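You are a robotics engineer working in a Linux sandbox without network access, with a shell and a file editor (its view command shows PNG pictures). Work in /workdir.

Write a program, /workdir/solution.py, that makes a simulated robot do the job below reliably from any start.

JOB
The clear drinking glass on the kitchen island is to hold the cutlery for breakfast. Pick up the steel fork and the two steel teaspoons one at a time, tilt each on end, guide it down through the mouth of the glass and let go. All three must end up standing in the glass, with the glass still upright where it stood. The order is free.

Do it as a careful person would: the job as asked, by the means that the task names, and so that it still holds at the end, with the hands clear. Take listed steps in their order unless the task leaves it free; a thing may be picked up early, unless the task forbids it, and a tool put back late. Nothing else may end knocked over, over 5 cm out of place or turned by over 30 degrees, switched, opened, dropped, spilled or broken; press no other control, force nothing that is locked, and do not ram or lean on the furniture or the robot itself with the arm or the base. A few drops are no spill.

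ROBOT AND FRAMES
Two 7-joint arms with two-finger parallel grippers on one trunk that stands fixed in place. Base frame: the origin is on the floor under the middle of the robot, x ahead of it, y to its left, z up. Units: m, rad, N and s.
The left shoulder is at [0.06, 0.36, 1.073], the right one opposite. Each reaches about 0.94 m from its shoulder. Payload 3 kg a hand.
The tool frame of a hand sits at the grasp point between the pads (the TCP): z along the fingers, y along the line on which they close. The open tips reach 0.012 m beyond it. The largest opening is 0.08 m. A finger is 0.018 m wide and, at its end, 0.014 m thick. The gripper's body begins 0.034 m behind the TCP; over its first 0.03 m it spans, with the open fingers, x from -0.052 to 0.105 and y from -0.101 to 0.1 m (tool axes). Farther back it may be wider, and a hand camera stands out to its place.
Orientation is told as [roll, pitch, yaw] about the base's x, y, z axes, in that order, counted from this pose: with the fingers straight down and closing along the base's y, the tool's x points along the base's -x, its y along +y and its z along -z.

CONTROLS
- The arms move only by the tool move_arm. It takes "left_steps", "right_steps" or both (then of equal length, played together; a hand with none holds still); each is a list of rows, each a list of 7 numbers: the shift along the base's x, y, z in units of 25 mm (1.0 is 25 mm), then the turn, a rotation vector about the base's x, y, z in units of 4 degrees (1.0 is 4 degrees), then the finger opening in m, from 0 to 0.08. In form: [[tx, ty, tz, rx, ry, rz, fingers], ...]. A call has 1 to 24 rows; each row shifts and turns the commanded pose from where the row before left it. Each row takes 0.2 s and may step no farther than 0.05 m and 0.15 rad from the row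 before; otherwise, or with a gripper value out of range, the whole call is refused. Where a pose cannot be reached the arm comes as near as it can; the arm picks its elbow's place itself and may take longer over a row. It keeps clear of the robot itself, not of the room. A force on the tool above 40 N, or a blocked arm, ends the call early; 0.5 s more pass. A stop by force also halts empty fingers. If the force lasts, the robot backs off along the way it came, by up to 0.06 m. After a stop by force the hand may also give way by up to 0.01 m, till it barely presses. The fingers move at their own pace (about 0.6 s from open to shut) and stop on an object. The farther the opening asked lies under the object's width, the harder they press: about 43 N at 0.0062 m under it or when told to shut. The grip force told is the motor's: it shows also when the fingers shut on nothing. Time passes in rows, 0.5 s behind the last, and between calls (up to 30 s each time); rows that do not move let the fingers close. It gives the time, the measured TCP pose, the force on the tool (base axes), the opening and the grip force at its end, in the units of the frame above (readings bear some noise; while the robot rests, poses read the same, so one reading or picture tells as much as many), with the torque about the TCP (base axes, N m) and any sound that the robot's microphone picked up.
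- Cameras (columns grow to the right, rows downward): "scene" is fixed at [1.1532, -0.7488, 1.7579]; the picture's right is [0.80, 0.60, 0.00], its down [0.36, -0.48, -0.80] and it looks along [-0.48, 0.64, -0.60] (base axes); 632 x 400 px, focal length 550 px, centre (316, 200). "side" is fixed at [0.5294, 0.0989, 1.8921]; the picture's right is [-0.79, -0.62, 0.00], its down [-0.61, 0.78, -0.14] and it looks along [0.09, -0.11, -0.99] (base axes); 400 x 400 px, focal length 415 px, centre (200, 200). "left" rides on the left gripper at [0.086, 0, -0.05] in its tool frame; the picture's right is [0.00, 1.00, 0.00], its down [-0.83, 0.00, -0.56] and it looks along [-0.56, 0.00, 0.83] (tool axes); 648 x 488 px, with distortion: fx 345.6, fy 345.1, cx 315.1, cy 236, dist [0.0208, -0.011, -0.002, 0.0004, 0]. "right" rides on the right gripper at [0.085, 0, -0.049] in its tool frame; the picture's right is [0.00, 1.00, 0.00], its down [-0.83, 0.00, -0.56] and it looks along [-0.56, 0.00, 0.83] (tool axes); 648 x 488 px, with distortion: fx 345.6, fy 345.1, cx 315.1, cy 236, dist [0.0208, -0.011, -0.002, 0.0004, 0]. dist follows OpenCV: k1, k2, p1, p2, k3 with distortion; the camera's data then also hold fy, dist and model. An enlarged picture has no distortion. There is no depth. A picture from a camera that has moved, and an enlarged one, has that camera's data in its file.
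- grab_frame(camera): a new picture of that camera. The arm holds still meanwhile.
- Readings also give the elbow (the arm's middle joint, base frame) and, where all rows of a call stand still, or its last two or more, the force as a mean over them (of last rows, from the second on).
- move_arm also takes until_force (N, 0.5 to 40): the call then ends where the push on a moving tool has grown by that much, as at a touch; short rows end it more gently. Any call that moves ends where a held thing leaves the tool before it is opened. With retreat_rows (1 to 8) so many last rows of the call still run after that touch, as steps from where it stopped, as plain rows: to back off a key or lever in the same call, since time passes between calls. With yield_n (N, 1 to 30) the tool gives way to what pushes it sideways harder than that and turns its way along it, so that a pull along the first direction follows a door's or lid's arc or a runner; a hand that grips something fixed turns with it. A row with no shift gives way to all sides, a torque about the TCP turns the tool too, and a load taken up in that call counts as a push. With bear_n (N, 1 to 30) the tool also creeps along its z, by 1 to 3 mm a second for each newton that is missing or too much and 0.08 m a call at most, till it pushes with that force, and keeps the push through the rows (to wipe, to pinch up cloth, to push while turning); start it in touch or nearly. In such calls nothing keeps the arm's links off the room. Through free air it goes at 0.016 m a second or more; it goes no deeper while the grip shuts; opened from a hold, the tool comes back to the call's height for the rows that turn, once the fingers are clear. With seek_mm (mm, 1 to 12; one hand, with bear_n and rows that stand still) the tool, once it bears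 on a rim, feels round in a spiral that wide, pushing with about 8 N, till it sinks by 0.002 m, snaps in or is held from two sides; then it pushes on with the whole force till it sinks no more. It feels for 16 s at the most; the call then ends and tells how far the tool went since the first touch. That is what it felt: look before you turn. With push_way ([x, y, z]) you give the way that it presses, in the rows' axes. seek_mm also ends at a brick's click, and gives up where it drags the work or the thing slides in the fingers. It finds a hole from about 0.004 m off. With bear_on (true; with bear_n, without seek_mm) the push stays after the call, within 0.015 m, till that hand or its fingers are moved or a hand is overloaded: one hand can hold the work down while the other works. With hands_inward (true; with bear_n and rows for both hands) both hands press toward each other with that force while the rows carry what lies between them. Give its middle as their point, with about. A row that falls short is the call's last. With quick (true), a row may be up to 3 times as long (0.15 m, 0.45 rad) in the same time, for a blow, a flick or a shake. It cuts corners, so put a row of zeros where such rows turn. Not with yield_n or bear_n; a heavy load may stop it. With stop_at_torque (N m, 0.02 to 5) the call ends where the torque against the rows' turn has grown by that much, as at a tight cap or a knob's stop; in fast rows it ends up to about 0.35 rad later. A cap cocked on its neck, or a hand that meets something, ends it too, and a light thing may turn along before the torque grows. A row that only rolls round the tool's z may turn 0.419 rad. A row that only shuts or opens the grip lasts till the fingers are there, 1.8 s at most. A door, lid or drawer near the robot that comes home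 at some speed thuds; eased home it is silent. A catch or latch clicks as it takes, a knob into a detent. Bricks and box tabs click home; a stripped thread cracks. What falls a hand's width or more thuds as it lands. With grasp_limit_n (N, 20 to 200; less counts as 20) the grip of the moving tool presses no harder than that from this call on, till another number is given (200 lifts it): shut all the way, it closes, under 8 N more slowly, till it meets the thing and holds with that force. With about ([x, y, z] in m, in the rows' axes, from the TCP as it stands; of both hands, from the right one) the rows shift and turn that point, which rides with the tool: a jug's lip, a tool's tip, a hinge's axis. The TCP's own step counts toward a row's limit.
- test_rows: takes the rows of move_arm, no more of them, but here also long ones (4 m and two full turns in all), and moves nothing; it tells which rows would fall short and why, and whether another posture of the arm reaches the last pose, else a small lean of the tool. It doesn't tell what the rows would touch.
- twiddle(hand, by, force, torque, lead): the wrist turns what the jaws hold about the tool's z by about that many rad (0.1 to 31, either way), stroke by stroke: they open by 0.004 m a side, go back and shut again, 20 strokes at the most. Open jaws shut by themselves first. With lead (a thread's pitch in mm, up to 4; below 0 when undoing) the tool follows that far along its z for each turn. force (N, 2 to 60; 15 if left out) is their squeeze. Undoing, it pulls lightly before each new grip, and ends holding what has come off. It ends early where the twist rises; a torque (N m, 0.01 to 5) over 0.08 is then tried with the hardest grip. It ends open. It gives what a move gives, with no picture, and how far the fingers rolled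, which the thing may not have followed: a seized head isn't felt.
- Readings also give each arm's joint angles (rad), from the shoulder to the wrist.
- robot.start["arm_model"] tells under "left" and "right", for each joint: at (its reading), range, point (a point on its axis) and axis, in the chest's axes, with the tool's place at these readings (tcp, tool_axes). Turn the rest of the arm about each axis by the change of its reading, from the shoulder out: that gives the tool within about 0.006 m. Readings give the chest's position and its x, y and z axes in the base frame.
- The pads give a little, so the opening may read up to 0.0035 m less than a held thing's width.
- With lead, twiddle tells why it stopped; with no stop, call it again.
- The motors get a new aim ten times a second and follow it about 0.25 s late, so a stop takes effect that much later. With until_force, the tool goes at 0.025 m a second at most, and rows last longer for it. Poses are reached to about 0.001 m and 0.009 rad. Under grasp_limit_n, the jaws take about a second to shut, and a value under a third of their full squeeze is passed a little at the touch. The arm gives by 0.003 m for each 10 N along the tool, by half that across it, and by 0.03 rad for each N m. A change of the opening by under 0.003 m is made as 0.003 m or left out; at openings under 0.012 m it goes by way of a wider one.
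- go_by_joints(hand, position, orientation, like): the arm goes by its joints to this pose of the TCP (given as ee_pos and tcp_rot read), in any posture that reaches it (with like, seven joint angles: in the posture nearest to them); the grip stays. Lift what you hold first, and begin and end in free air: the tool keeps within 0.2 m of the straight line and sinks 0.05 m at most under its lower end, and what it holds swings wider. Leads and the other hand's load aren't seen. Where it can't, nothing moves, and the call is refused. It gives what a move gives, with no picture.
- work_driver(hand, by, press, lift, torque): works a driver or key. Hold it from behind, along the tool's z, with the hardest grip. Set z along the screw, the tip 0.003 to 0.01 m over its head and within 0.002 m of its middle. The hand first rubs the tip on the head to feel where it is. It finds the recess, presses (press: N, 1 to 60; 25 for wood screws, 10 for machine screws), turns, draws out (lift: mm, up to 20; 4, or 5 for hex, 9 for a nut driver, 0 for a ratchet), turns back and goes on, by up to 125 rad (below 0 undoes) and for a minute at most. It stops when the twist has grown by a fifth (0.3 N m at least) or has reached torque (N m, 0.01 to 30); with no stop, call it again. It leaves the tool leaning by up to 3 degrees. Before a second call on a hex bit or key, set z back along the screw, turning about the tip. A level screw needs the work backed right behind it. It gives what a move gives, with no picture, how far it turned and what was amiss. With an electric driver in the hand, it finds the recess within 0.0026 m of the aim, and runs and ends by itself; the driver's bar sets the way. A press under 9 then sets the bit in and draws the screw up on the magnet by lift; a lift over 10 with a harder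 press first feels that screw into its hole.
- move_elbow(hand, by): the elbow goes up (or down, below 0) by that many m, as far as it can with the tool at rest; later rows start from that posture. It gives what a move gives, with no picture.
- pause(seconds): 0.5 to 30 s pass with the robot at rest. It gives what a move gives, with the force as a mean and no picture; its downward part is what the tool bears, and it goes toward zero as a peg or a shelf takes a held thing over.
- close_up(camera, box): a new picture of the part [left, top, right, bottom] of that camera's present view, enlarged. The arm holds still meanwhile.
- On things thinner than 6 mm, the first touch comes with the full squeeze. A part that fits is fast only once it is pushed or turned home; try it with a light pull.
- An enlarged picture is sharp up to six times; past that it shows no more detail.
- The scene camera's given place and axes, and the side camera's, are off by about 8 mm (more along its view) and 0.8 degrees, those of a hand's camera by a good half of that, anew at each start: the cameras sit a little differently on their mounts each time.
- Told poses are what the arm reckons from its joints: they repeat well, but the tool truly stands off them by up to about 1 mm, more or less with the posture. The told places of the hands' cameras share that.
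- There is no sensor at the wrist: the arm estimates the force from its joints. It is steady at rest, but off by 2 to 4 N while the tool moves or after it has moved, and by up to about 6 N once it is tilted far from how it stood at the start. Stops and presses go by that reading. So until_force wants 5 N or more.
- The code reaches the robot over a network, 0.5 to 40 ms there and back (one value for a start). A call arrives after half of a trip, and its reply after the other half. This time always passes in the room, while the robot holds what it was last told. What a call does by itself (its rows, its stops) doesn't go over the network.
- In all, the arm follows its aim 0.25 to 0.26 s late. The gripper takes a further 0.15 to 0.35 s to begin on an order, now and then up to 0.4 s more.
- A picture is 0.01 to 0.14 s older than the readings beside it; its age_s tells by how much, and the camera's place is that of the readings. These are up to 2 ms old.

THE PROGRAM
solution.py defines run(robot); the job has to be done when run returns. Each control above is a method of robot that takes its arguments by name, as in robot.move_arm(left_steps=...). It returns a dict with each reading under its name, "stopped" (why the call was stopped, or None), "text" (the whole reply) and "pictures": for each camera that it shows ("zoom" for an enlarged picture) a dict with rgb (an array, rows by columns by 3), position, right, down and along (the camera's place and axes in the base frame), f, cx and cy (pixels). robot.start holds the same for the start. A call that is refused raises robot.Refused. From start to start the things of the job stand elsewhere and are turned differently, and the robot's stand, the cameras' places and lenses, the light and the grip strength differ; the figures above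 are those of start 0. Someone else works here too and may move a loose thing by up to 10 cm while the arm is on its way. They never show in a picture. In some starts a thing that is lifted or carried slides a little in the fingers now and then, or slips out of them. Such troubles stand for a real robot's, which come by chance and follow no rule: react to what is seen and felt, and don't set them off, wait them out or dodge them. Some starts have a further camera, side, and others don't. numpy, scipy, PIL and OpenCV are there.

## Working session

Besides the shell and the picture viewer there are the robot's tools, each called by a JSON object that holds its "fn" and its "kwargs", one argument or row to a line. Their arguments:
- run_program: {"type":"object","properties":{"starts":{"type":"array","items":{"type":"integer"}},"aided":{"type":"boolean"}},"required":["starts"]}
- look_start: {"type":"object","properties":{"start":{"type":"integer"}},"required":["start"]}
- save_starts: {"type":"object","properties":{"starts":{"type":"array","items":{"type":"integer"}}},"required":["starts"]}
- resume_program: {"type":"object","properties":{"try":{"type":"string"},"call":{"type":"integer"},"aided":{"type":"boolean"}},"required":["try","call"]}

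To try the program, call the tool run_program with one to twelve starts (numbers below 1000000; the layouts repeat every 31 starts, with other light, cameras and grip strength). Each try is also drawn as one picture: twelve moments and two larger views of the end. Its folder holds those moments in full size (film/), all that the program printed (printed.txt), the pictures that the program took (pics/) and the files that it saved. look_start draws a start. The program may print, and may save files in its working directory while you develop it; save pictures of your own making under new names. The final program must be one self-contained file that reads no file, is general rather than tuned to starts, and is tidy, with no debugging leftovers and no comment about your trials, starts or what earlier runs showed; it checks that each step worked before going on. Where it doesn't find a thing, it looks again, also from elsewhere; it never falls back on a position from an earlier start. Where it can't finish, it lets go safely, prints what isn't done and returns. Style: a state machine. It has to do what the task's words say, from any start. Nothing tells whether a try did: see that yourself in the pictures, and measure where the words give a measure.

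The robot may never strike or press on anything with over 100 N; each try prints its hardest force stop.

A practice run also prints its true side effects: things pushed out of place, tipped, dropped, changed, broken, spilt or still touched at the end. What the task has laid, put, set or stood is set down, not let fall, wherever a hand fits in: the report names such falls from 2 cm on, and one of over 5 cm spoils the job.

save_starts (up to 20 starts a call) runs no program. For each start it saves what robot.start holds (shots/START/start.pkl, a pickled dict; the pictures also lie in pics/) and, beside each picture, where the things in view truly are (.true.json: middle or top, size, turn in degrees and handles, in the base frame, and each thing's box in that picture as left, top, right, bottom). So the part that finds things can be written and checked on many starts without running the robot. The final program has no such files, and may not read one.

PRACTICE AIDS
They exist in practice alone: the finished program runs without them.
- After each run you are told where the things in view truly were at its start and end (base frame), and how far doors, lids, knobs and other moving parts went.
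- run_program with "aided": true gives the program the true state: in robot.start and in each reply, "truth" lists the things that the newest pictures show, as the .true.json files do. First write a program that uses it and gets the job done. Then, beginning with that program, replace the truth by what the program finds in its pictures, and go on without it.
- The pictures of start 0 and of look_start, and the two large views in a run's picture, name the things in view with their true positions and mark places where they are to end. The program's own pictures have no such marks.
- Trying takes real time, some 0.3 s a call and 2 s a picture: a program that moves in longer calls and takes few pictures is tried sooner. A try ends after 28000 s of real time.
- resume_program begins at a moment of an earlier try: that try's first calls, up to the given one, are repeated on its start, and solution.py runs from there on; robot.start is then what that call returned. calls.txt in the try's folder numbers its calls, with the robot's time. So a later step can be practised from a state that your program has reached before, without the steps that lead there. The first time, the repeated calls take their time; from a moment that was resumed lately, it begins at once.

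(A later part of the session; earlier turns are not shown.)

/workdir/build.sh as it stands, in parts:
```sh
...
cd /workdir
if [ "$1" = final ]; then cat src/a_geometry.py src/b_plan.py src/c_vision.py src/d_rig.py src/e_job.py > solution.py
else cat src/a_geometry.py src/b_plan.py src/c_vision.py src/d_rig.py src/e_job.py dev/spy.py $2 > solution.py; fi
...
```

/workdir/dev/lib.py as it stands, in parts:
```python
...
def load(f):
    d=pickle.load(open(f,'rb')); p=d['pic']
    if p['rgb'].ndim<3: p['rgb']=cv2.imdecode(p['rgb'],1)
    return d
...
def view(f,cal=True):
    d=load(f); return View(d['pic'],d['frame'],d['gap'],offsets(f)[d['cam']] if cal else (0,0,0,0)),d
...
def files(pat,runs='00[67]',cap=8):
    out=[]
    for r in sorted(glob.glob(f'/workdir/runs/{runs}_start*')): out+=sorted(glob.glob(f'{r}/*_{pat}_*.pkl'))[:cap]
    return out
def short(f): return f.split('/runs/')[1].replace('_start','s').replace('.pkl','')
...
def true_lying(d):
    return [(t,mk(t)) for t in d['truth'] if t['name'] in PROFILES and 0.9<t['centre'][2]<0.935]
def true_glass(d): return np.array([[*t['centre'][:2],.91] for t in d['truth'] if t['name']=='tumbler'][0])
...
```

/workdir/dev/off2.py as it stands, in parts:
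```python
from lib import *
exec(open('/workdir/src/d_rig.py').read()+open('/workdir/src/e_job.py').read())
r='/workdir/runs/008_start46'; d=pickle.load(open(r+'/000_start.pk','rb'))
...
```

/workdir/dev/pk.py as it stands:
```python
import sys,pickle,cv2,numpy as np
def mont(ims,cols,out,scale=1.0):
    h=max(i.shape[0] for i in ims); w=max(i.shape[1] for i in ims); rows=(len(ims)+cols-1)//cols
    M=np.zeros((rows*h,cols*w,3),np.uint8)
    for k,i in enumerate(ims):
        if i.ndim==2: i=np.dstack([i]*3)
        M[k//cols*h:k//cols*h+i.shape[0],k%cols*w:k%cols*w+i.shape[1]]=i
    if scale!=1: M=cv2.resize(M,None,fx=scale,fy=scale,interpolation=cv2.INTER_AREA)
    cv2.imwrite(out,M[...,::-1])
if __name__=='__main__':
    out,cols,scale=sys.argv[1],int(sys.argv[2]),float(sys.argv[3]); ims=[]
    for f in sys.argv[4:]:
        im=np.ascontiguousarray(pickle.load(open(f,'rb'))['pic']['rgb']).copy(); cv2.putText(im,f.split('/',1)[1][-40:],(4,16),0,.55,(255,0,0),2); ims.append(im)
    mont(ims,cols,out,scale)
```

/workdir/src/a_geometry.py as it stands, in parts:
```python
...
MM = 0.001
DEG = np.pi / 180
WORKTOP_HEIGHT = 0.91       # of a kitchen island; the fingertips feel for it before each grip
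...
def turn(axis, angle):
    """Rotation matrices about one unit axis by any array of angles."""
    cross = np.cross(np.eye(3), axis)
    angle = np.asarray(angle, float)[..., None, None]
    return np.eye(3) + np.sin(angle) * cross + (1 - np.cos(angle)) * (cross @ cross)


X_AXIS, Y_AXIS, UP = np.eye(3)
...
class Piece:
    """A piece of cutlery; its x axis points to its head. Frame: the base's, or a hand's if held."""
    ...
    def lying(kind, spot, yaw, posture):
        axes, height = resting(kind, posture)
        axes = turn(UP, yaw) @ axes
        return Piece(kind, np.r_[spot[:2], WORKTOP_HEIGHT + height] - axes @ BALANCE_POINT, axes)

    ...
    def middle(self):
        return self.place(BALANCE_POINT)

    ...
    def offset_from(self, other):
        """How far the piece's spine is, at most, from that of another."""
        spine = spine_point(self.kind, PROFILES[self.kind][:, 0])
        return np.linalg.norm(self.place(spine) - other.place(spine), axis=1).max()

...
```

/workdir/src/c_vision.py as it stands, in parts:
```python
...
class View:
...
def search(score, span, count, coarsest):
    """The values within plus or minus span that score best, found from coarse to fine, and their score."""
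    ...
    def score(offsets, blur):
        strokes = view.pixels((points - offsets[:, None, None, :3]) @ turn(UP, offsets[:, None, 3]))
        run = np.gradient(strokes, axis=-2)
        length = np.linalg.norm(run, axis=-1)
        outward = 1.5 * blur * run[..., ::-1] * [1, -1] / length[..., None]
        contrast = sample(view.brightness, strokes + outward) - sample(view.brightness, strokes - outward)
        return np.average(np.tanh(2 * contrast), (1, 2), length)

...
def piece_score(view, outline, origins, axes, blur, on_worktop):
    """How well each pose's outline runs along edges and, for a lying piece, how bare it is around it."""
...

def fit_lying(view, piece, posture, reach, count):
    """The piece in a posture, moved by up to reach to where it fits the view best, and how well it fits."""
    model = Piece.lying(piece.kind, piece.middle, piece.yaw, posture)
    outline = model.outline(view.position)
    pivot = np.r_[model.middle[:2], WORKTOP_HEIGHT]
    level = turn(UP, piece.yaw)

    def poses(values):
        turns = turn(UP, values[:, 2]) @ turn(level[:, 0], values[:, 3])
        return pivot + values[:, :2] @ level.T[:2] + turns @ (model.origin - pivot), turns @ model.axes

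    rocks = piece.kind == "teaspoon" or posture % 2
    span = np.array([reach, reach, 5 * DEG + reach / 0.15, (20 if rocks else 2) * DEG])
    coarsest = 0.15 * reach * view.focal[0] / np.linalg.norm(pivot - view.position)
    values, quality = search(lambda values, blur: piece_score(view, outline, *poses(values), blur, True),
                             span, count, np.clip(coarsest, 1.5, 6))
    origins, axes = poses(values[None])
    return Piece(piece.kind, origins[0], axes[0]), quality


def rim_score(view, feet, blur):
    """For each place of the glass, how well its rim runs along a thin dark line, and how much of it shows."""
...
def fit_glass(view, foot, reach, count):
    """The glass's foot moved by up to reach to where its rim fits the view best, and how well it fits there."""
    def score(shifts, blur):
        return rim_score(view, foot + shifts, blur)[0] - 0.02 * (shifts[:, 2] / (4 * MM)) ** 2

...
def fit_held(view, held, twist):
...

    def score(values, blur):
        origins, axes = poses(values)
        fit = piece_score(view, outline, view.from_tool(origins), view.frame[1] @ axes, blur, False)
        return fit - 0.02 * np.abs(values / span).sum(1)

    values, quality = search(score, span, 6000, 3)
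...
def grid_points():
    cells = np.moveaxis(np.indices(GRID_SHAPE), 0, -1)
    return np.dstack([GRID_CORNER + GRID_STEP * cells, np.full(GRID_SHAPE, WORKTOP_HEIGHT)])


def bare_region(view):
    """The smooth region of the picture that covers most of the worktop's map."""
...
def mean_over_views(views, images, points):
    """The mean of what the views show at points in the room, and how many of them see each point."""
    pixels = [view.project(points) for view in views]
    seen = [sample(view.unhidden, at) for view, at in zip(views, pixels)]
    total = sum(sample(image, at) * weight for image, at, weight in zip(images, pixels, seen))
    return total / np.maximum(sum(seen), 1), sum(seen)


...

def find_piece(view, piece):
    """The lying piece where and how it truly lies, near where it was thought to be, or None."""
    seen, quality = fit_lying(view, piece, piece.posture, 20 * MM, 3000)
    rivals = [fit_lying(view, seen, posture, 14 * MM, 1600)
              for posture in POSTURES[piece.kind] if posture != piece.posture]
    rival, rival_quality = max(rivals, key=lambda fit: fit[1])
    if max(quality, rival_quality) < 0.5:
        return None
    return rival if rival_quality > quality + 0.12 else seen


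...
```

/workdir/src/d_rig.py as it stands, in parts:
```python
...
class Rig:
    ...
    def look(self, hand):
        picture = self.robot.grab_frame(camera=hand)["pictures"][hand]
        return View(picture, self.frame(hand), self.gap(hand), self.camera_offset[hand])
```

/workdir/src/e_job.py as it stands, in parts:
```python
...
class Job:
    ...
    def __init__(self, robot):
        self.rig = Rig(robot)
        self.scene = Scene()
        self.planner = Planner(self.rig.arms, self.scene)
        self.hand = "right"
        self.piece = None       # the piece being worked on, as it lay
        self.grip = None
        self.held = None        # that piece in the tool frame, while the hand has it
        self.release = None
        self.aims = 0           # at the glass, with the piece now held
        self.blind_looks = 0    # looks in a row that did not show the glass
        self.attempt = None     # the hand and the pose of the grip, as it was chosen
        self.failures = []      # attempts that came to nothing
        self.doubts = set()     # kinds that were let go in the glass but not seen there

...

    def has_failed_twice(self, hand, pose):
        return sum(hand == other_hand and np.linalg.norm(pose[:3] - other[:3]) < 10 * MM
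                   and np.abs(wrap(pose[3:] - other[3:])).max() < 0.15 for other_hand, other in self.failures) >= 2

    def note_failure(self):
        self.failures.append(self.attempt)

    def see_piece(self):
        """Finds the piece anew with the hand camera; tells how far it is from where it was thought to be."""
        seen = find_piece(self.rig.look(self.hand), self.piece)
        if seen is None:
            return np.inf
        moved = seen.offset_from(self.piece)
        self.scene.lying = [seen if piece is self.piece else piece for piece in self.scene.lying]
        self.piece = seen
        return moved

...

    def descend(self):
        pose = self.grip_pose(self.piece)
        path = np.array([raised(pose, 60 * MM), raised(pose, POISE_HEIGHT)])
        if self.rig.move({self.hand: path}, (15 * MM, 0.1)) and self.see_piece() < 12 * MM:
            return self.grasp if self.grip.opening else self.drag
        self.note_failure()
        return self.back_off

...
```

```bash
cd /workdir/dev && cat > t_pen.py <<'EOF'
from lib import *
import lib
def fit_pen(view, piece, posture, reach, count, pen):
    model = Piece.lying(piece.kind, piece.middle, piece.yaw, posture)
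    outline = model.outline(view.position)
    pivot = np.r_[model.middle[:2], WORKTOP_HEIGHT]
    level = turn(UP, piece.yaw)
    def poses(values):
        turns = turn(UP, values[:, 2]) @ turn(level[:, 0], values[:, 3])
        return pivot + values[:, :2] @ level.T[:2] + turns @ (model.origin - pivot), turns @ model.axes
    rocks = piece.kind == "teaspoon" or posture % 2
    span = np.array([reach, reach, 5 * DEG + reach / 0.15, (20 if rocks else 2) * DEG])
    coarsest = 0.15 * reach * view.focal[0] / np.linalg.norm(pivot - view.position)
    values, quality = search(lambda values, blur: piece_score(view, outline, *poses(values), blur, True)-pen*np.abs(values[:,0])/(10*MM),
                             span, count, np.clip(coarsest, 1.5, 6))
    origins, axes = poses(values[None])
    return Piece(piece.kind, origins[0], axes[0]), quality
fs=files('descend','019',30)
res=[]
for f in fs:
    v,d=view(f); g=Piece(*d['piece'][:3]); tl=[p for t,p in true_lying(d) if p.kind==g.kind]
    if not tl: continue
    t=min(tl,key=lambda p:p.offset_from(g)); s=f'{short(f)[:22]} {g.kind[:4]} P{g.posture} prior {t.offset_from(g)*1e3:4.1f} '; es=[]
    for pen in (0,0.04,0.08,.12):
        p,q=fit_pen(v,g,g.posture,.02,3000,pen); es.append(p.offset_from(g)*1e3)
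        s+=f'| q {q:.2f} mv {p.offset_from(g)*1e3:4.1f} err {p.offset_from(t)*1e3:4.1f} '
    if max(es)>3.5: print(s)
    res.append(es)
print(len(res),np.median(res,0))
EOF
time python t_pen.py
```

```text
019s44/005_descend_rig teas P0 prior  1.8 | q 0.74 mv  5.3 err  3.5 | q 0.72 mv  4.9 err  3.1 | q 0.72 mv  1.4 err  0.8 | q 0.72 mv  1.5 err  0.8 
019s44/032_descend_lef teas P2 prior  3.7 | q 0.69 mv  3.7 err  1.3 | q 0.68 mv  3.6 err  1.2 | q 0.66 mv  3.7 err  1.2 | q 0.65 mv  3.7 err  1.3 
019s44/036_descend_rig teas P0 prior  5.6 | q 0.64 mv  3.5 err  2.5 | q 0.63 mv  2.5 err  5.7 | q 0.63 mv  2.5 err  5.7 | q 0.63 mv  2.5 err  5.9 
019s44/038_descend_lef teas P0 prior  5.2 | q 0.71 mv  4.3 err  2.0 | q 0.71 mv  4.2 err  2.1 | q 0.71 mv  4.3 err  2.1 | q 0.71 mv  4.3 err  2.0 
019s47/005_descend_rig teas P0 prior 90.3 | q 0.07 mv 19.7 err 79.3 | q 0.04 mv 20.4 err 92.3 | q 0.04 mv 20.3 err 92.4 | q 0.04 mv 20.1 err 90.1 
019s47/038_descend_rig teas P0 prior  4.1 | q 0.79 mv  5.1 err  1.9 | q 0.79 mv  5.0 err  2.1 | q 0.79 mv  5.0 err  2.0 | q 0.79 mv  5.1 err  2.0 
019s47/061_descend_rig fork P0 prior  3.2 | q 0.72 mv  4.6 err  7.4 | q 0.72 mv  4.3 err  7.1 | q 0.71 mv  4.3 err  7.1 | q 0.71 mv  4.3 err  7.1 
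019s48/010_descend_rig teas P2 prior  6.3 | q 0.70 mv  5.7 err  2.9 | q 0.69 mv  5.6 err  3.1 | q 0.68 mv  5.5 err  3.1 | q 0.67 mv  5.4 err  3.1 
019s48/023_descend_rig teas P0 prior 12.7 | q 0.72 mv  4.7 err 12.3 | q 0.71 mv  4.6 err 12.4 | q 0.70 mv  4.6 err 12.4 | q 0.70 mv  4.6 err 12.4 
019s49/016_descend_rig teas P2 prior  4.5 | q 0.83 mv  4.5 err  3.4 | q 0.83 mv  4.5 err  3.4 | q 0.82 mv  4.5 err  3.4 | q 0.82 mv  4.3 err  3.5 
019s49/036_descend_lef fork P0 prior  4.3 | q 0.76 mv  3.5 err  7.7 | q 0.75 mv  3.5 err  7.7 | q 0.74 mv  0.8 err  5.0 | q 0.74 mv  0.8 err  5.0 
019s51/007_descend_rig teas P0 prior 80.8 | q 0.04 mv 33.0 err 80.7 | q 0.03 mv 29.5 err 65.7 | q 0.04 mv 27.7 err 65.7 | q 0.03 mv 27.8 err 65.7 
019s51/015_descend_rig teas P0 prior 13.3 | q 0.75 mv  5.2 err 12.6 | q 0.74 mv  5.3 err 12.6 | q 0.73 mv  5.2 err 12.6 | q 0.72 mv  5.2 err 12.6 
019s51/037_descend_rig fork P0 prior  3.4 | q 0.83 mv  6.5 err  8.4 | q 0.80 mv  6.4 err  8.4 | q 0.79 mv  1.4 err  4.6 | q 0.78 mv  1.4 err  4.5 
019s51/043_descend_rig fork P0 prior  2.6 | q 0.77 mv  3.5 err  2.9 | q 0.76 mv  3.6 err  3.1 | q 0.76 mv  3.5 err  3.0 | q 0.76 mv  3.5 err  3.1 
019s52/047_descend_lef fork P2 prior  1.0 | q 1.00 mv 19.3 err 18.7 | q 0.92 mv 19.3 err 18.7 | q 0.90 mv  1.2 err  0.4 | q 0.90 mv  1.2 err  0.4 
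019s52/051_descend_lef fork P2 prior  1.0 | q 0.98 mv 19.6 err 19.1 | q 0.90 mv 19.6 err 19.2 | q 0.87 mv  1.5 err  0.7 | q 0.87 mv  1.5 err  0.7 
019s52/055_descend_lef fork P2 prior  0.8 | q 1.01 mv 16.7 err 16.6 | q 0.94 mv 16.6 err 16.5 | q 0.90 mv  2.8 err  2.5 | q 0.90 mv  2.9 err  2.8 
019s52/059_descend_lef fork P2 prior  0.9 | q 1.00 mv 17.9 err 17.4 | q 0.93 mv 17.8 err 17.3 | q 0.86 mv  2.2 err  2.3 | q 0.86 mv  2.2 err  2.3 
019s54/009_descend_rig teas P0 prior  2.2 | q 0.81 mv  4.0 err  3.4 | q 0.80 mv  4.1 err  3.4 | q 0.79 mv  3.9 err  3.3 | q 0.79 mv  3.9 err  3.4 
019s54/023_descend_rig teas P2 prior  4.4 | q 0.65 mv  3.7 err  3.6 | q 0.65 mv  3.6 err  3.6 | q 0.63 mv  2.3 err  2.9 | q 0.63 mv  2.4 err  2.9 
019s54/031_descend_rig teas P0 prior 12.2 | q 0.66 mv  8.2 err 14.8 | q 0.65 mv  3.6 err 12.0 | q 0.64 mv  3.6 err 12.0 | q 0.64 mv  2.5 err 12.0 
019s54/033_descend_rig teas P0 prior 93.4 | q 0.05 mv 19.7 err 107.6 | q 0.05 mv 17.6 err 98.7 | q 0.04 mv 18.5 err 101.5 | q 0.04 mv 18.5 err 101.5 
019s54/037_descend_rig teas P0 prior 12.6 | q 0.78 mv  4.4 err 12.2 | q 0.77 mv  4.4 err 12.2 | q 0.76 mv  4.4 err 12.2 | q 0.76 mv  4.4 err 12.2 
019s54/041_descend_rig teas P0 prior 12.8 | q 0.81 mv  4.5 err 12.2 | q 0.80 mv  4.5 err 12.2 | q 0.79 mv  4.5 err 12.2 | q 0.79 mv  3.7 err 12.4 
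019s54/045_descend_rig teas P0 prior 11.7 | q 0.85 mv  5.0 err 12.3 | q 0.85 mv  5.0 err 12.3 | q 0.85 mv  5.1 err 12.3 | q 0.84 mv  5.1 err 12.3 
019s54/049_descend_rig teas P0 prior 11.7 | q 0.83 mv  5.7 err 12.4 | q 0.83 mv  5.7 err 12.4 | q 0.82 mv  5.7 err 12.4 | q 0.82 mv  5.7 err 12.4 
019s54/080_descend_rig fork P0 prior  2.4 | q 0.77 mv  9.4 err  7.7 | q 0.73 mv  1.4 err  1.4 | q 0.73 mv  1.4 err  1.4 | q 0.73 mv  1.3 err  1.5 
019s55/005_descend_rig teas P0 prior 75.9 | q 0.28 mv 20.3 err 55.9 | q 0.19 mv 13.7 err 70.7 | q 0.18 mv  5.6 err 76.1 | q 0.18 mv  5.6 err 76.1 
019s56/020_descend_lef teas P2 prior  6.1 | q 0.70 mv  4.9 err  1.5 | q 0.68 mv  4.9 err  1.5 | q 0.67 mv  4.8 err  1.6 | q 0.67 mv  4.6 err  4.0 
019s57/036_descend_rig fork P2 prior 20.5 | q 0.88 mv 10.0 err 23.6 | q 0.84 mv  1.4 err 20.4 | q 0.84 mv  1.3 err 20.4 | q 0.84 mv  0.5 err 20.5 
019s60/009_descend_rig teas P0 prior 99.7 | q 0.04 mv 24.1 err 80.1 | q 0.03 mv 27.4 err 95.4 | q 0.03 mv 24.5 err 101.7 | q 0.04 mv  4.3 err 96.6 
019s61/015_descend_lef teas P0 prior 94.3 | q 0.06 mv 36.8 err 113.1 | q 0.03 mv 32.2 err 118.6 | q 0.03 mv 32.2 err 118.6 | q 0.03 mv 31.0 err 117.5 
019s61/031_descend_lef teas P2 prior  4.3 | q 0.72 mv  6.7 err  3.2 | q 0.70 mv  4.4 err  1.7 | q 0.70 mv  0.4 err  4.7 | q 0.70 mv  0.4 err  4.6 
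186 [1.49549661 1.39227945 1.30459353 1.24887939]
real	1m24.010s
user	1m24.791s
sys	0m2.934s
```

```bash
cd /workdir/dev && cat lg.sh m3.py; grep -n "STATE\|CHAOS\|truth" ../runs/019_start54/log.txt | cut -c1-150 | sed -n 30,120p
```

```text
#!/bin/sh
grep "STATE approach\|truth\|STATE put_back\|STATE lower\|STATE drag\|STATE back_off\|STATE look\|STATE fin\|STOP\|CHAOS" /workdir/runs/$1/log.txt | grep -v "as was asked" | sed 's/STOP in row.*hand): /!/; s/F=\[[^]]*\]//; s/J=.*ik=\[[^]]*\]//; s/  */ /g; s/STATE //; s/teaspoon/sp/; s/\(\.[0-9][0-9][0-9]\)[0-9]*/\1/g; s/truth//; s/the held thing left.*/slip/' | cut -c1-${2:-130}
from lib import *
ims=[]
for a in sys.argv[3:]:
    r,n=a.split('/'); r=glob.glob(f'/workdir/runs/{r.replace("s","_start")}')[0]
    f=sorted(glob.glob(f'{r}/{n}_*.pkl' if n.isdigit() else f'{r}/*_{n}_*.pkl'))[-1]
    v,d=view(f); im=rgb(v); tx=''
    if d['held'] is not None:
        h=Piece(*d['held'][:3]); p=find_held(v,h); q=fit_held(v,h,0)[1]; tx=f'{q:.2f}'
        if p: draw_piece(im,v,Piece(p.kind,v.from_tool(p.origin),v.frame[1]@p.axes)); tx+=f' {p.offset_from(h)*1e3:.0f}mm'
    else:
        g=Piece(*d['piece'][:3]); p=find_piece(v,g); q=[fit_lying(v,g,k,.02,3000)[1] for k in POSTURES[g.kind]]; tx=str(np.round(q,2))
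        draw_piece(im,v,g,(255,255,0))
        if p: draw_piece(im,v,p); tx+=f' P{p.posture} {p.offset_from(g)*1e3:.0f}mm'
    ims.append(label(im,short(f)[:18]+' '+tx))
mont(ims,int(sys.argv[1]),'/workdir/v/a.png',float(sys.argv[2]))
73:      truth ('teaspoon', (0.8, -0.323, 0.917), 79.0, 0)
75:STATE choose 
76:STATE approach teaspoon [ 0.713 -0.141] -79 P0 right s=-24 f=0 l=34 r=0 c=0.01 o=28 
78:STATE descend 
80:STATE grasp 
86:STATE carry 
88:CHAOS drop teaspoon [ 0.741 -0.12   0.893] [234. -48. -12.]
90:      truth ('teaspoon', (0.803, -0.061, 0.918), -164.0, 172)
91:STATE back_off 
93:      truth ('teaspoon', (0.803, -0.061, 0.918), -164.0, 176)
95:STATE survey 
98:STATE choose 
99:STATE approach teaspoon [ 0.798 -0.324] 78 P0 right s=-24 f=0 l=34 r=0 c=0.03 o=28 
102:STATE descend 
104:STATE grasp 
110:STATE carry 
113:CHAOS drop teaspoon [ 0.852 -0.271  0.875] [163. -76. -13.]
115:      truth ('teaspoon', (0.779, -0.26, 0.918), -2.0, 176)
116:STATE back_off 
119:STATE survey 
122:STATE choose 
123:STATE approach teaspoon [ 0.772 -0.261] 2 P2 right s=-24 f=0 l=34 r=0 c=0.04 o=28 
127:STATE descend 
129:STATE grasp 
135:STATE carry 
138:STATE tilt_on_end 
140:STATE tilt_on_end 
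142:STATE lower 
145:      truth ('teaspoon', (0.963, -0.108, 0.976), -164.0, 133)
146:      truth ('tumbler', (0.949, -0.112, 0.956), 69.0, 0)
148:STATE confirm 
150:STATE survey 
156:STATE choose 
157:STATE approach teaspoon [ 0.794 -0.065] -163 P0 right s=0 f=180 l=20 r=0 c=0.67 o=24 -> [ 0.76087354 -0.16495407] 100
161:STATE descend 
163:STATE grasp 
169:STATE lay_over 
175:      truth ('teaspoon', (0.76, -0.161, 0.918), 100.0, 176)
177:STATE choose 
178:STATE approach teaspoon [ 0.761 -0.165] 100 P0 right s=-24 f=0 l=34 r=0 c=0.04 o=28 
181:STATE descend 
183:      truth ('teaspoon', (0.689, -0.105, 0.918), 98.0, 176)
184:STATE back_off 
187:STATE survey 
190:STATE choose 
191:STATE approach teaspoon [ 0.69  -0.108] 103 P0 right s=-24 f=0 l=34 r=0 c=0.01 o=28 
194:STATE descend 
196:STATE grasp 
202:STATE back_off 
204:      truth ('teaspoon', (0.691, -0.115, 0.918), 100.0, 176)
206:STATE survey 
209:STATE choose 
210:STATE approach teaspoon [ 0.691 -0.117] 106 P0 right s=-24 f=0 l=34 r=0 c=0.01 o=28 
213:STATE descend 
215:STATE grasp 
221:STATE carry 
223:      truth ('teaspoon', (0.731, -0.149, 0.918), 121.0, 176)
224:STATE put_back 
225:STATE back_off 
228:STATE survey 
231:STATE choose 
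232:STATE approach teaspoon [ 0.73 -0.15] 128 P0 right s=-24 f=0 l=34 r=0 c=0.22 o=28 
235:STATE descend 
237:STATE grasp 
243:STATE carry 
245:      truth ('teaspoon', (0.739, -0.158, 0.918), 124.0, 176)
246:STATE put_back 
247:STATE back_off 
250:STATE survey 
253:STATE choose 
254:STATE approach teaspoon [ 0.738 -0.158] 130 P0 right s=-24 f=0 l=34 r=0 c=0.44 o=28 
257:STATE descend 
259:STATE grasp 
265:STATE carry 
267:STATE tilt_on_end 
269:STATE lower 
271:      truth ('teaspoon', (0.969, -0.106, 0.981), -163.0, 126)
273:      truth ('teaspoon', (0.964, -0.113, 0.979), -167.0, 130)
274:      truth ('teaspoon', (0.964, -0.107, 0.977), -162.0, 131)
276:STATE confirm 
278:STATE survey 
281:STATE choose 
282:STATE approach fork [0.783 0.162] -120 P0 left s=-10 f=0 l=20 r=0 c=1.17 o=24 -> [0.79533028 0.07830036] 20
285:STATE descend 
287:STATE grasp 
293:STATE back_off 
295:      truth ('fork', (0.789, 0.168, 0.921), -118.0, 0)
297:STATE survey 
300:STATE choose 
301:STATE approach fork [0.784 0.169] -118 P0 left s=-10 f=0 l=20 r=0 c=1.16 o=24 -> [0.79533028 0.07830036] 20
304:STATE descend 
```

```bash
cd /workdir/dev && ls ../runs/019_start54 | grep pkl | sed -n 26,56p | tr '\n' ' '; python m3.py 3 0.7 019s54/030 019s54/031 019s54/036 019s54/037 019s54/048 019s54/049; sed -n 194,224p ../runs/019_start54/log.txt | sed 's/J=.*ik=\[[^]]*\]//' | cut -c1-220
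```

```text
026_tilt_on_end_right.pkl 027_confirm_right.pkl 028_survey_left.pkl 029_survey_right.pkl 030_approach_right.pkl 031_descend_right.pkl 032_approach_right.pkl 033_descend_right.pkl 034_survey_left.pkl 035_survey_right.pkl 036_approach_right.pkl 037_descend_right.pkl 038_survey_left.pkl 039_survey_right.pkl 040_approach_right.pkl 041_descend_right.pkl 042_survey_left.pkl 043_survey_right.pkl 044_approach_right.pkl 045_descend_right.pkl 046_survey_left.pkl 047_survey_right.pkl 048_approach_right.pkl 049_descend_right.pkl 050_carry_right.pkl 051_tilt_on_end_right.pkl 052_confirm_right.pkl 053_survey_left.pkl 054_survey_right.pkl 055_approach_left.pkl 056_descend_left.pkl STATE descend 
  [197] t=330.3 r move n=6 [ 0.6915 -0.132   0.9521] h=99 l=34 r=-0 gap=27.6 F=[-0.8, -1.3, 0.1]   
STATE grasp 
  [199] t=331.7 r move n=3 [ 0.6916 -0.1293  0.9308] h=98 l=34 r=0 gap=27.6 F=[-1.3, -1.3, 1.4]   
  [200] t=334.1 r move n=11 [ 0.6916 -0.1294  0.9253] h=98 l=34 r=0 gap=27.6 F=[-1.8, -1.0, 2.2]  STOP in row 10 (right hand): the force on the tool changed by as much as was asked; the 
  [201] t=334.9 r move n=1 [ 0.6917 -0.1293  0.9253] h=98 l=34 r=0 gap=27.6 F=[-1.7, -1.1, 1.7]   
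  [202] t=336.0 r move n=1 [ 0.6917 -0.1293  0.9254] h=98 l=34 r=0 gap=6.6 F=[-1.2, -0.8, 1.7]  | teas in tool [16  0 20] pitch 210  
  [203] t=337.4 r move n=3 [ 0.6916 -0.1295  0.9556] h=98 l=34 r=0 gap=0.0 F=[-0.6, 0.9, -2.6]  | teas in tool [-10   1  41] pitch 209 STOP in row 3 (right hand): the held thing left the tool; the commanded pose is now t
STATE back_off 
  [204] t=338.5 r move n=1 [ 0.6916 -0.1296  0.9556] h=98 l=34 r=0 gap=28.0 F=[-0.6, 0.9, -2.6]   
      truth ('teaspoon', (0.691, -0.115, 0.918), 100.0, 176)
  [205] t=339.8 r move n=4 [ 0.6917 -0.1293  0.9956] h=98 l=34 r=0 gap=28.0 F=[-1.2, 0.7, 0.8]   
STATE survey 
  [207] t=344.0 r move n=18 [ 0.5694 -0.1897  1.3392] h=180 l=-4 r=0 gap=19.9 F=[0.4, -0.2, -0.7]   
  [209] t=346.7 l move n=9 [0.5682 0.1881 1.339 ] h=-180 l=-3 r=-0 gap=20.3 F=[0.9, 0.2, 0.4]   
STATE choose 
STATE approach teaspoon [ 0.691 -0.117] 106 P0 right s=-24 f=0 l=34 r=0 c=0.01 o=28 
  [213] t=359.7 l move n=9 [0.4175 0.4793 1.3385] h=152 l=0 r=0 gap=20.3 F=[0.1, -0.3, 0.1]   
  [215] t=363.3 r move n=15 [ 0.6945 -0.1402  1.0394] h=110 l=34 r=0 gap=28.0 F=[-2.3, -0.5, 0.3]   
STATE descend 
  [217] t=365.3 r move n=6 [ 0.694  -0.1426  0.95  ] h=101 l=34 r=-0 gap=28.0 F=[-1.9, 0.8, 0.7]   
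STATE grasp 
  [219] t=366.7 r move n=3 [ 0.6941 -0.1399  0.9291] h=101 l=34 r=-0 gap=28.0 F=[-1.0, 1.2, -0.3]   
  [220] t=368.8 r move n=11 [ 0.6943 -0.14    0.9254] h=101 l=34 r=0 gap=28.0 F=[-0.9, 1.1, -0.1]  STOP in row 8 (right hand): the force on the tool changed by as much as was asked; the  
  [221] t=369.6 r move n=1 [ 0.6943 -0.1399  0.9254] h=101 l=34 r=-0 gap=28.0 F=[-1.1, 1.2, -0.5]   
  [222] t=370.9 r move n=1 [ 0.6943 -0.1398  0.9254] h=101 l=34 r=-0 gap=7.0 F=[-0.5, 1.2, -0.3]  | teas in tool [17 -1 20] pitch 211  
  [223] t=372.1 r move n=3 [ 0.6939 -0.14    0.9558] h=101 l=34 r=-0 gap=7.0 F=[-0.7, -0.7, -1.2]  | teas in tool [17  0 21] pitch 211  
STATE carry 
  [225] t=374.8 r move n=24 [ 0.7463 -0.1574  1.0109] h=128 l=17 r=0 gap=0.0 F=[0.3, -0.3, 0.7]  STOP in row 8 (right hand): the held thing left the tool; the commanded pose is now the 
      truth ('teaspoon', (0.731, -0.149, 0.918), 121.0, 176)
STATE put_back 
```

View /workdir/v/a.png

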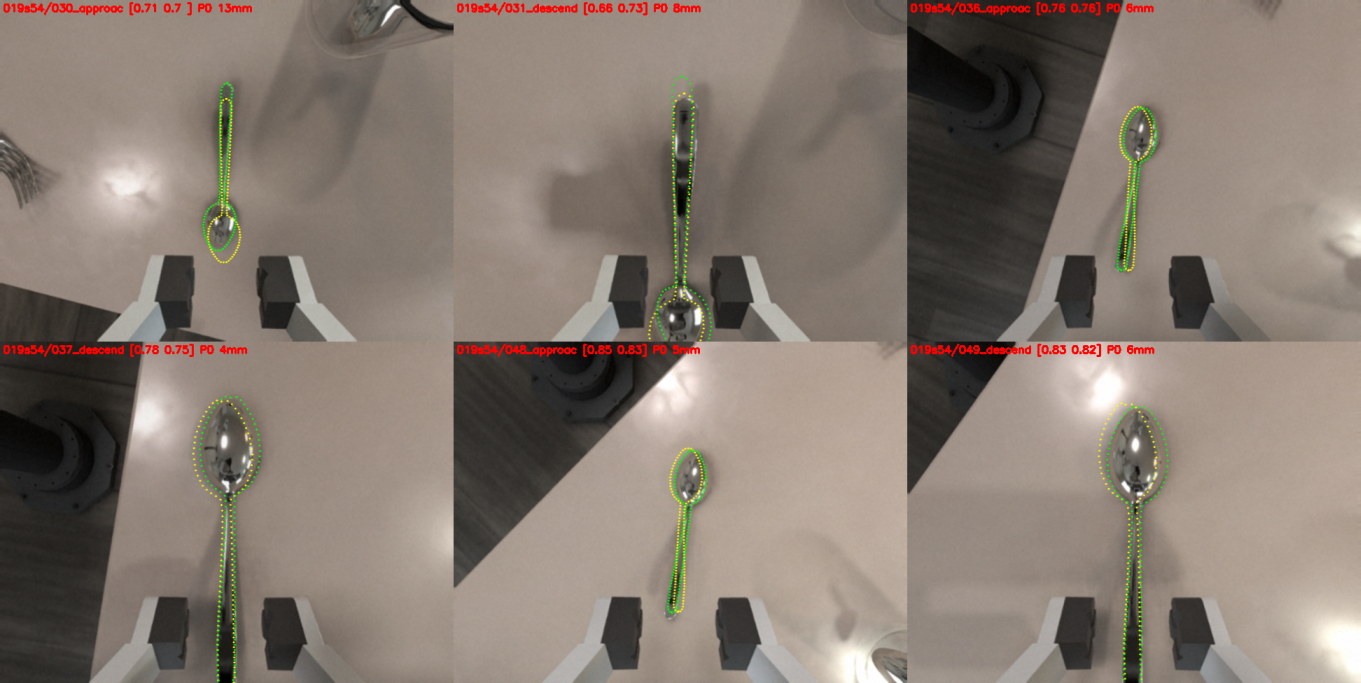

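```bash
cd /workdir && cp -r src src_v2 && python - <<'EOF'
import re
p='src/c_vision.py'; s=open(p).read()
s=s.replace('''def fit_lying(view, piece, posture, reach, count):
    """The piece in a posture, moved by up to reach to where it fits the view best, and how well it fits."""
''','''def fit_lying(view, piece, posture, reach, count, trust=0.0):
    """The piece in a posture, moved by up to reach to where it fits the view best, and how well it fits.

    Each 10 mm that it is moved along its length takes trust off the fit.
    """
''')
s=s.replace('''    rocks = piece.kind == "teaspoon" or posture % 2
''','''    def score(values, blur):
        return piece_score(view, outline, *poses(values), blur, True) - trust * np.abs(values[:, 0]) / (10 * MM)

    rocks = piece.kind == "teaspoon" or posture % 2
''')
s=s.replace('''    values, quality = search(lambda values, blur: piece_score(view, outline, *poses(values), blur, True),
                             span, count, np.clip(coarsest, 1.5, 6))
''','''    values, quality = search(score, span, count, np.clip(coarsest, 1.5, 6))
''')
s=s.replace('''def find_piece(view, piece):
    """The lying piece where and how it truly lies, near where it was thought to be, or None."""
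    seen, quality = fit_lying(view, piece, piece.posture, 20 * MM, 3000)
    rivals = [fit_lying(view, seen, posture, 14 * MM, 1600)
''','''def find_piece(view, piece, trust=0.0):
    """The lying piece where and how it truly lies, near where it was thought to be, or None."""
    seen, quality = fit_lying(view, piece, piece.posture, 20 * MM, 3000, trust)
    rivals = [fit_lying(view, seen, posture, 14 * MM, 1600, trust)
''')
open(p,'w').write(s)
p='src/e_job.py'; s=open(p).read()
s=s.replace('''    def see_piece(self):
        """Finds the piece anew with the hand camera; tells how far it is from where it was thought to be."""
        seen = find_piece(self.rig.look(self.hand), self.piece)
''','''    def see_piece(self, trust=0.0):
        """Finds the piece anew with the hand camera; tells how far it is from where it was thought to be."""
        seen = find_piece(self.rig.look(self.hand), self.piece, trust)
''')
s=s.replace('''    def descend(self):
        pose''','''    def descend(self):
        """Comes down close over the piece and checks that it is still there; from so near only part of it shows."""
        pose''')
s=s.replace("self.see_piece() < 12 * MM","self.see_piece(trust=0.08) < 12 * MM")
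s=s.replace('''        self.failures = []      # attempts that came to nothing''','''        self.used_up = []       # attempts that did not bring their piece into the glass''')
s=s.replace("has_failed_twice","was_tried_twice").replace("note_failure","count_attempt").replace("self.failures","self.used_up")
open(p,'w').write(s)
EOF
awk 'length>120{print FILENAME": "FNR": "length}' src/*.py; cd dev; grep -n "STATE\|CHAOS\|truth" ../runs/019_start55/log.txt | cut -c1-130 | tail -75
```

```text
src/c_vision.py: 211: 123
152:      truth ('teaspoon', (0.957, -0.139, 0.978), -165.0, 55)
154:      truth ('teaspoon', (0.955, -0.14, 0.979), -165.0, 55)
155:      truth ('teaspoon', (0.958, -0.137, 0.979), -163.0, 56)
157:STATE confirm 
159:STATE survey 
166:STATE look_into_glass 
169:STATE choose 
170:STATE approach fork [0.74 0.18] 41 P0 right s=-25 f=0 l=34 r=0 c=0.15 o=28 
173:STATE descend 
175:STATE grasp 
181:STATE carry 
184:CHAOS drop fork [0.881 0.052 0.849] [223. -40.  23.]
186:      truth ('fork', (0.894, 0.099, 0.921), -100.0, 0)
187:STATE back_off 
190:STATE survey 
197:STATE look_into_glass 
200:STATE choose 
201:STATE approach fork [0.888 0.101] -99 P0 left s=10 f=100 l=40 r=0 c=3.54 o=0 -> [0.79770831 0.10115768] -99
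205:STATE descend 
207:STATE drag 
212:STATE back_off 
215:      truth ('fork', (0.793, 0.102, 0.921), -96.0, 0)
216:STATE survey 
224:STATE look_into_glass 
227:STATE choose 
228:STATE approach fork [0.788 0.103] -95 P0 left s=-10 f=0 l=20 r=0 c=0.93 o=24 -> [0.79533028 0.07830036] 20
231:STATE descend 
233:STATE grasp 
239:STATE lay_over 
241:STATE put_back 
242:STATE back_off 
244:      truth ('fork', (0.751, 0.114, 0.921), -161.0, 0)
246:STATE survey 
253:STATE look_into_glass 
256:STATE choose 
257:STATE approach fork [0.748 0.114] -160 P0 right s=-10 f=180 l=34 r=0 c=0.90 o=24 -> [ 0.72086293 -0.08489391] 100
260:STATE descend 
262:STATE grasp 
268:STATE lay_over 
274:      truth ('fork', (0.721, -0.083, 0.921), 100.0, 0)
276:STATE choose 
277:STATE approach fork [ 0.721 -0.085] 100 P0 right s=-25 f=0 l=34 r=0 c=0.03 o=28 
280:STATE descend 
282:STATE grasp 
288:STATE carry 
294:CHAOS drop fork [ 0.742 -0.097  0.974] [243. -65.  19.]
296:      truth ('fork', (0.783, 0.007, 0.924), -94.0, 3)
297:STATE back_off 
299:      truth ('fork', (0.783, 0.008, 0.921), -94.0, 0)
301:STATE survey 
308:STATE look_into_glass 
311:STATE choose 
312:STATE approach fork [0.782 0.005] -94 P0 right s=-10 f=180 l=34 r=0 c=0.96 o=24 -> [ 0.71913707 -0.11510609] -80
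314:STATE descend 
316:STATE grasp 
322:STATE lay_over 
328:      truth ('fork', (0.72, -0.117, 0.921), -80.0, 0)
330:STATE choose 
331:STATE approach fork [ 0.719 -0.115] -80 P0 right s=-25 f=0 l=34 r=0 c=0.04 o=28 
334:STATE descend 
336:STATE grasp 
342:STATE carry 
344:STATE tilt_on_end 
346:STATE tilt_on_end 
348:STATE lower 
350:      truth ('teaspoon', (0.957, -0.14, 0.98), -165.0, 57)
351:      truth ('teaspoon', (0.961, -0.137, 0.98), -162.0, 58)
353:      truth ('fork', (0.969, -0.145, 1.004), 175.0, 62)
354:      truth ('teaspoon', (0.969, -0.152, 0.984), -153.0, 70)
355:      truth ('teaspoon', (0.97, -0.141, 0.984), -129.0, 70)
357:STATE confirm 
359:STATE survey 
366:STATE look_into_glass 
369:STATE choose 
370:STATE finish 
```

```bash
cd /workdir/dev && cat m2.py; cat ../runs/019_start55/printed.txt | tail -8; ls ../runs/019_start55 | grep pkl | tr '\n' ' '; python - <<'EOF'
from lib import *
for f in sorted(glob.glob('/workdir/runs/019_start55/*_*.pkl')):
    if any(k in f for k in('confirm','look_into')):
        d=load(f); print(short(f),[(k,round(a/DEG)) for k,a in d['standing']],[(k,np.round(o[:2],2)) for k,o,_ in d['lying']])
EOF
```

```text
from lib import *
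ims=[]
for a in sys.argv[3:]:
    r,n=a.split('/'); r=glob.glob(f'/workdir/runs/{r.replace("s","_start")}')[0]
    f=sorted(glob.glob(f'{r}/{n}_*.pkl' if n.isdigit() else f'{r}/*_{n}_*.pkl'))[-1]
    v,d=view(f); ims.append(label(rgb(v),short(f)))
mont(ims,int(sys.argv[1]),'/workdir/v/a.png',float(sys.argv[2]))
Done: the fork and both teaspoons stand in the glass.
001_survey_left.pkl 002_survey_right.pkl 003_look_into_glass_right.pkl 004_approach_right.pkl 005_descend_right.pkl 006_survey_left.pkl 007_survey_right.pkl 008_approach_right.pkl 009_descend_right.pkl 010_survey_left.pkl 011_survey_right.pkl 012_approach_right.pkl 013_descend_right.pkl 014_approach_right.pkl 015_descend_right.pkl 016_survey_left.pkl 017_survey_right.pkl 018_approach_right.pkl 019_descend_right.pkl 020_carry_right.pkl 021_tilt_on_end_right.pkl 022_confirm_right.pkl 023_survey_left.pkl 024_survey_right.pkl 025_survey_left.pkl 026_survey_right.pkl 027_survey_left.pkl 028_survey_right.pkl 029_approach_right.pkl 030_descend_right.pkl 031_carry_right.pkl 032_tilt_on_end_right.pkl 033_confirm_right.pkl 034_survey_left.pkl 035_survey_right.pkl 036_survey_left.pkl 037_survey_right.pkl 038_survey_left.pkl 039_survey_right.pkl 040_look_into_glass_right.pkl 041_approach_right.pkl 042_descend_right.pkl 043_survey_left.pkl 044_survey_right.pkl 045_survey_left.pkl 046_survey_right.pkl 047_survey_left.pkl 048_survey_right.pkl 049_look_into_glass_right.pkl 050_approach_left.pkl 051_descend_left.pkl 052_survey_left.pkl 053_survey_right.pkl 054_survey_left.pkl 055_survey_right.pkl 056_survey_left.pkl 057_survey_right.pkl 058_look_into_glass_right.pkl 059_approach_left.pkl 060_descend_left.pkl 061_survey_left.pkl 062_survey_right.pkl 063_survey_left.pkl 064_survey_right.pkl 065_survey_left.pkl 066_survey_right.pkl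 067_look_into_glass_right.pkl 068_approach_right.pkl 069_descend_right.pkl 070_approach_right.pkl 071_descend_right.pkl 072_survey_left.pkl 073_survey_right.pkl 074_survey_left.pkl 075_survey_right.pkl 076_survey_left.pkl 077_survey_right.pkl 078_look_into_glass_right.pkl 079_approach_right.pkl 080_descend_right.pkl 081_approach_right.pkl 082_descend_right.pkl 083_carry_right.pkl 084_tilt_on_end_right.pkl 085_tilt_on_end_right.pkl 086_confirm_right.pkl 087_survey_left.pkl 088_survey_right.pkl 089_survey_left.pkl 090_survey_right.pkl 091_survey_left.pkl 092_survey_right.pkl 093_look_into_glass_right.pkl 019s55/003_look_into_glass_right [] [('fork', array([0.74, 0.18])), ('teaspoon', array([ 0.62, -0.12])), ('teaspoon', array([ 0.73, -0.2 ]))]
019s55/022_confirm_right [('teaspoon', 14)] [('fork', array([0.74, 0.18])), ('teaspoon', array([ 0.72, -0.11]))]
019s55/033_confirm_right [('teaspoon', 9), ('teaspoon', 14)] [('fork', array([0.74, 0.18]))]
019s55/040_look_into_glass_right [('teaspoon', 22), ('teaspoon', 22)] [('fork', array([0.74, 0.18]))]
019s55/049_look_into_glass_right [('teaspoon', 12), ('teaspoon', 12)] [('fork', array([0.89, 0.1 ]))]
019s55/058_look_into_glass_right [('teaspoon', 13), ('teaspoon', 13)] [('fork', array([0.79, 0.1 ]))]
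019s55/067_look_into_glass_right [('teaspoon', 13), ('teaspoon', 13)] [('fork', array([0.75, 0.11]))]
019s55/078_look_into_glass_right [('teaspoon', 13), ('teaspoon', 13)] [('fork', array([0.78, 0.01]))]
019s55/086_confirm_right [('teaspoon', 14), ('teaspoon', 14), ('fork', 14)] []
019s55/093_look_into_glass_right [('teaspoon', -10), ('teaspoon', 13), ('fork', -7)] []
```

```bash
cd /workdir/dev && python m2.py 3 0.7 019s55/034 019s55/035 019s55/036 019s55/037 019s55/038 019s55/039; cat > t_sg.py <<'EOF'
from lib import *
def sg(views, top):
    feet = grid_points()[::2, ::2]
    scores, seen = np.array([rim_score(view, feet.reshape(-1, 3), 2.0) for view in views]).transpose(1, 0, 2)
    scores = ndimage.maximum_filter((scores * seen).reshape(-1, *feet.shape[:2]), (1, 3, 3))
    scores = ndimage.uniform_filter(scores.sum(0) / np.maximum(seen.sum(0), 1.3).reshape(feet.shape[:2]))
    return feet,scores*top[::2,::2]
for ns in (('001','002'),('023','024'),('034','035'),('034','035','036','037'),('034','035','036','037','038','039'),('087','088')):
    vs=[view(glob.glob(f'/workdir/runs/019_start55/{n}_*.pkl')[0]) for n in ns]; g=true_glass(vs[0][1]) if any(t['name']=='tumbler' for t in vs[0][1]['truth']) else None
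    views=[v for v,_ in vs]
    regions = [bare_region(view) for view in views]
    share, seen = mean_over_views(views, regions, grid_points())
    bare = (share * seen > 0.5).astype(np.uint8)
    top = cv2.fillConvexPoly(np.zeros_like(bare), cv2.convexHull(cv2.findNonZero(bare)), 1)
    feet,s=sg(views,top); c=np.unravel_index(s.argmax(),s.shape)
    print(ns,feet[c],s[c],g,[np.round(fit_glass(v,g,.012,800)[1],2) for v in views])
EOF
python t_sg.py
```

```text
('001', '002') [ 0.936 -0.14   0.91 ] 0.40929541447475765 [ 0.943 -0.142  0.91 ] [np.float64(0.68), np.float64(0.58)]
('023', '024') [ 0.936 -0.14   0.91 ] 0.2951186757559537 [ 0.943 -0.142  0.91 ] [np.float64(0.57), np.float64(0.43)]
('034', '035') [ 0.94  -0.144  0.91 ] 0.28723371920878477 [ 0.943 -0.142  0.91 ] [np.float64(0.53), np.float64(0.54)]
('034', '035', '036', '037') [ 0.94  -0.144  0.91 ] 0.31367986560962313 [ 0.943 -0.142  0.91 ] [np.float64(0.53), np.float64(0.54), np.float64(0.39), np.float64(0.58)]
('034', '035', '036', '037', '038', '039') [ 0.94  -0.144  0.91 ] 0.35097304390655343 [ 0.943 -0.142  0.91 ] [np.float64(0.53), np.float64(0.54), np.float64(0.39), np.float64(0.58), np.float64(0.0), np.float64(0.6)]
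('087', '088') [ 0.936 -0.14   0.91 ] 0.25166674532450073 [ 0.943 -0.142  0.91 ] [np.float64(0.49), np.float64(0.43)]
```

View /workdir/v/a.png

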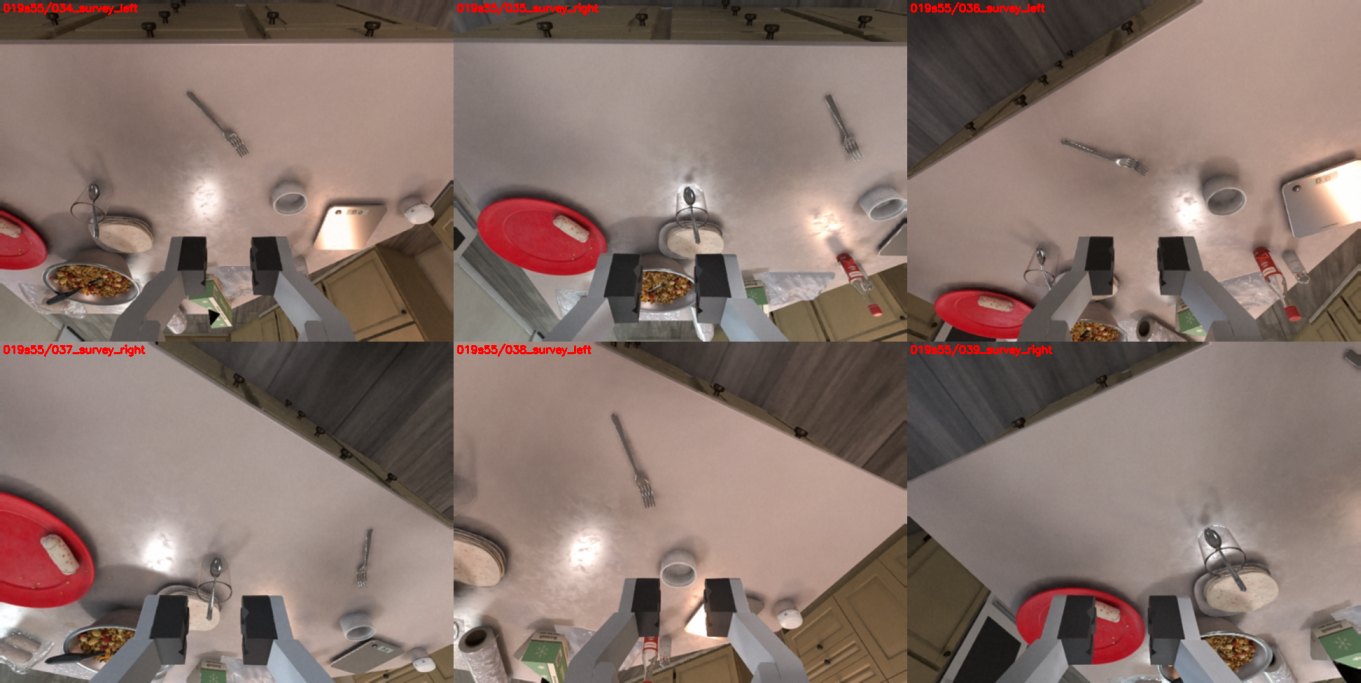

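```bash
cd /workdir/dev && ls ../runs | cut -d_ -f1 | uniq -c | tr '\n' ' '; cat > t_sg.py <<'EOF'
from lib import *
def sg(views, top):
    feet = grid_points()[::2, ::2]
    scores, seen = np.array([rim_score(view, feet.reshape(-1, 3), 2.0) for view in views]).transpose(1, 0, 2)
    scores = ndimage.maximum_filter((scores * seen).reshape(-1, *feet.shape[:2]), (1, 3, 3))
    scores = ndimage.uniform_filter(scores.sum(0) / np.maximum(seen.sum(0), 1.3).reshape(feet.shape[:2]))
    return feet,scores*top[::2,::2]
rows=[]
for r in sorted(glob.glob('/workdir/runs/0[01][0-9]_start*')):
    fs=sorted(glob.glob(f'{r}/00[12]_survey_*.pkl'))
    if len(fs)<2 or int(r.split('/')[-1][:3])<8: continue
    vs=[view(f) for f in fs]
    try: g=true_glass(vs[0][1])
    except: continue
    views=[v for v,_ in vs]
    regions = [bare_region(view) for view in views]
    share, seen = mean_over_views(views, regions, grid_points())
    bare = (share * seen > 0.5).astype(np.uint8)
    top = cv2.fillConvexPoly(np.zeros_like(bare), cv2.convexHull(cv2.findNonZero(bare)), 1)
    feet,s=sg(views,top); d=np.linalg.norm(feet-g,axis=-1)
    a=s[d<.02].max(); o=s*(d>.05); c=np.unravel_index(o.argmax(),o.shape)
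    rows.append((a,o[c],r.split('/')[-1],np.round(g[:2],2),np.round(feet[c][:2],2),np.mean([fit_glass(v,g,.012,800)[1] for v in views]),np.mean([fit_glass(v,feet[c],.012,800)[1] for v in views])))
print(len(rows))
for r in sorted(rows,key=lambda r:r[0]-r[1])[:14]: print('%.2f %.2f'%r[:2],*r[2:5],'%.2f %.2f'%r[5:])
print('max false',sorted(round(r[1],2) for r in rows)[-8:],'min true',sorted(round(r[0],2) for r in rows)[:8])
EOF
python t_sg.py
```

```text
      1 003       1 004       2 005       2 006      12 007      12 008       1 009       1 010       1 011      10 012       1 013       1 014       1 015       1 016       1 017      12 018      12 019 51
0.40 0.18 008_start41 [0.97 0.2 ] [ 1.05 -0.06] 0.66 0.22
0.41 0.18 019_start55 [ 0.94 -0.14] [0.9  0.35] 0.63 0.17
0.47 0.23 018_start24 [ 0.94 -0.14] [0.9  0.35] 0.58 0.18
0.46 0.18 011_start46 [ 0.9  -0.18] [ 0.97 -0.1 ] 0.60 0.19
0.50 0.19 014_start23 [ 0.95 -0.11] [1.04 0.28] 0.59 0.15
0.52 0.21 008_start63 [ 0.9  -0.04] [0.93 0.4 ] 0.75 0.17
0.48 0.17 018_start27 [ 0.9  -0.24] [ 1.01 -0.14] 0.86 0.21
0.47 0.16 010_start46 [ 0.9  -0.18] [ 0.97 -0.1 ] 0.61 0.18
0.53 0.20 015_start23 [ 0.95 -0.11] [1.04 0.28] 0.61 0.15
0.53 0.20 012_start15 [ 0.9  -0.18] [ 0.96 -0.11] 0.74 0.23
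0.54 0.20 013_start23 [ 0.95 -0.11] [1.04 0.28] 0.58 0.15
0.54 0.20 019_start60 [ 0.94 -0.21] [ 1.  -0.1] 0.70 0.23
0.53 0.18 019_start54 [ 0.95 -0.11] [1.04 0.26] 0.68 0.13
0.59 0.22 008_start53 [ 0.95 -0.17] [ 1.   -0.06] 0.73 0.25
max false [np.float64(0.21), np.float64(0.22), np.float64(0.22), np.float64(0.22), np.float64(0.23), np.float64(0.23), np.float64(0.24), np.float64(0.25)] min true [np.float64(0.4), np.float64(0.41), np.float64(0.46), np.float64(0.47), np.float64(0.47), np.float64(0.48), np.float64(0.5), np.float64(0.52)]
```

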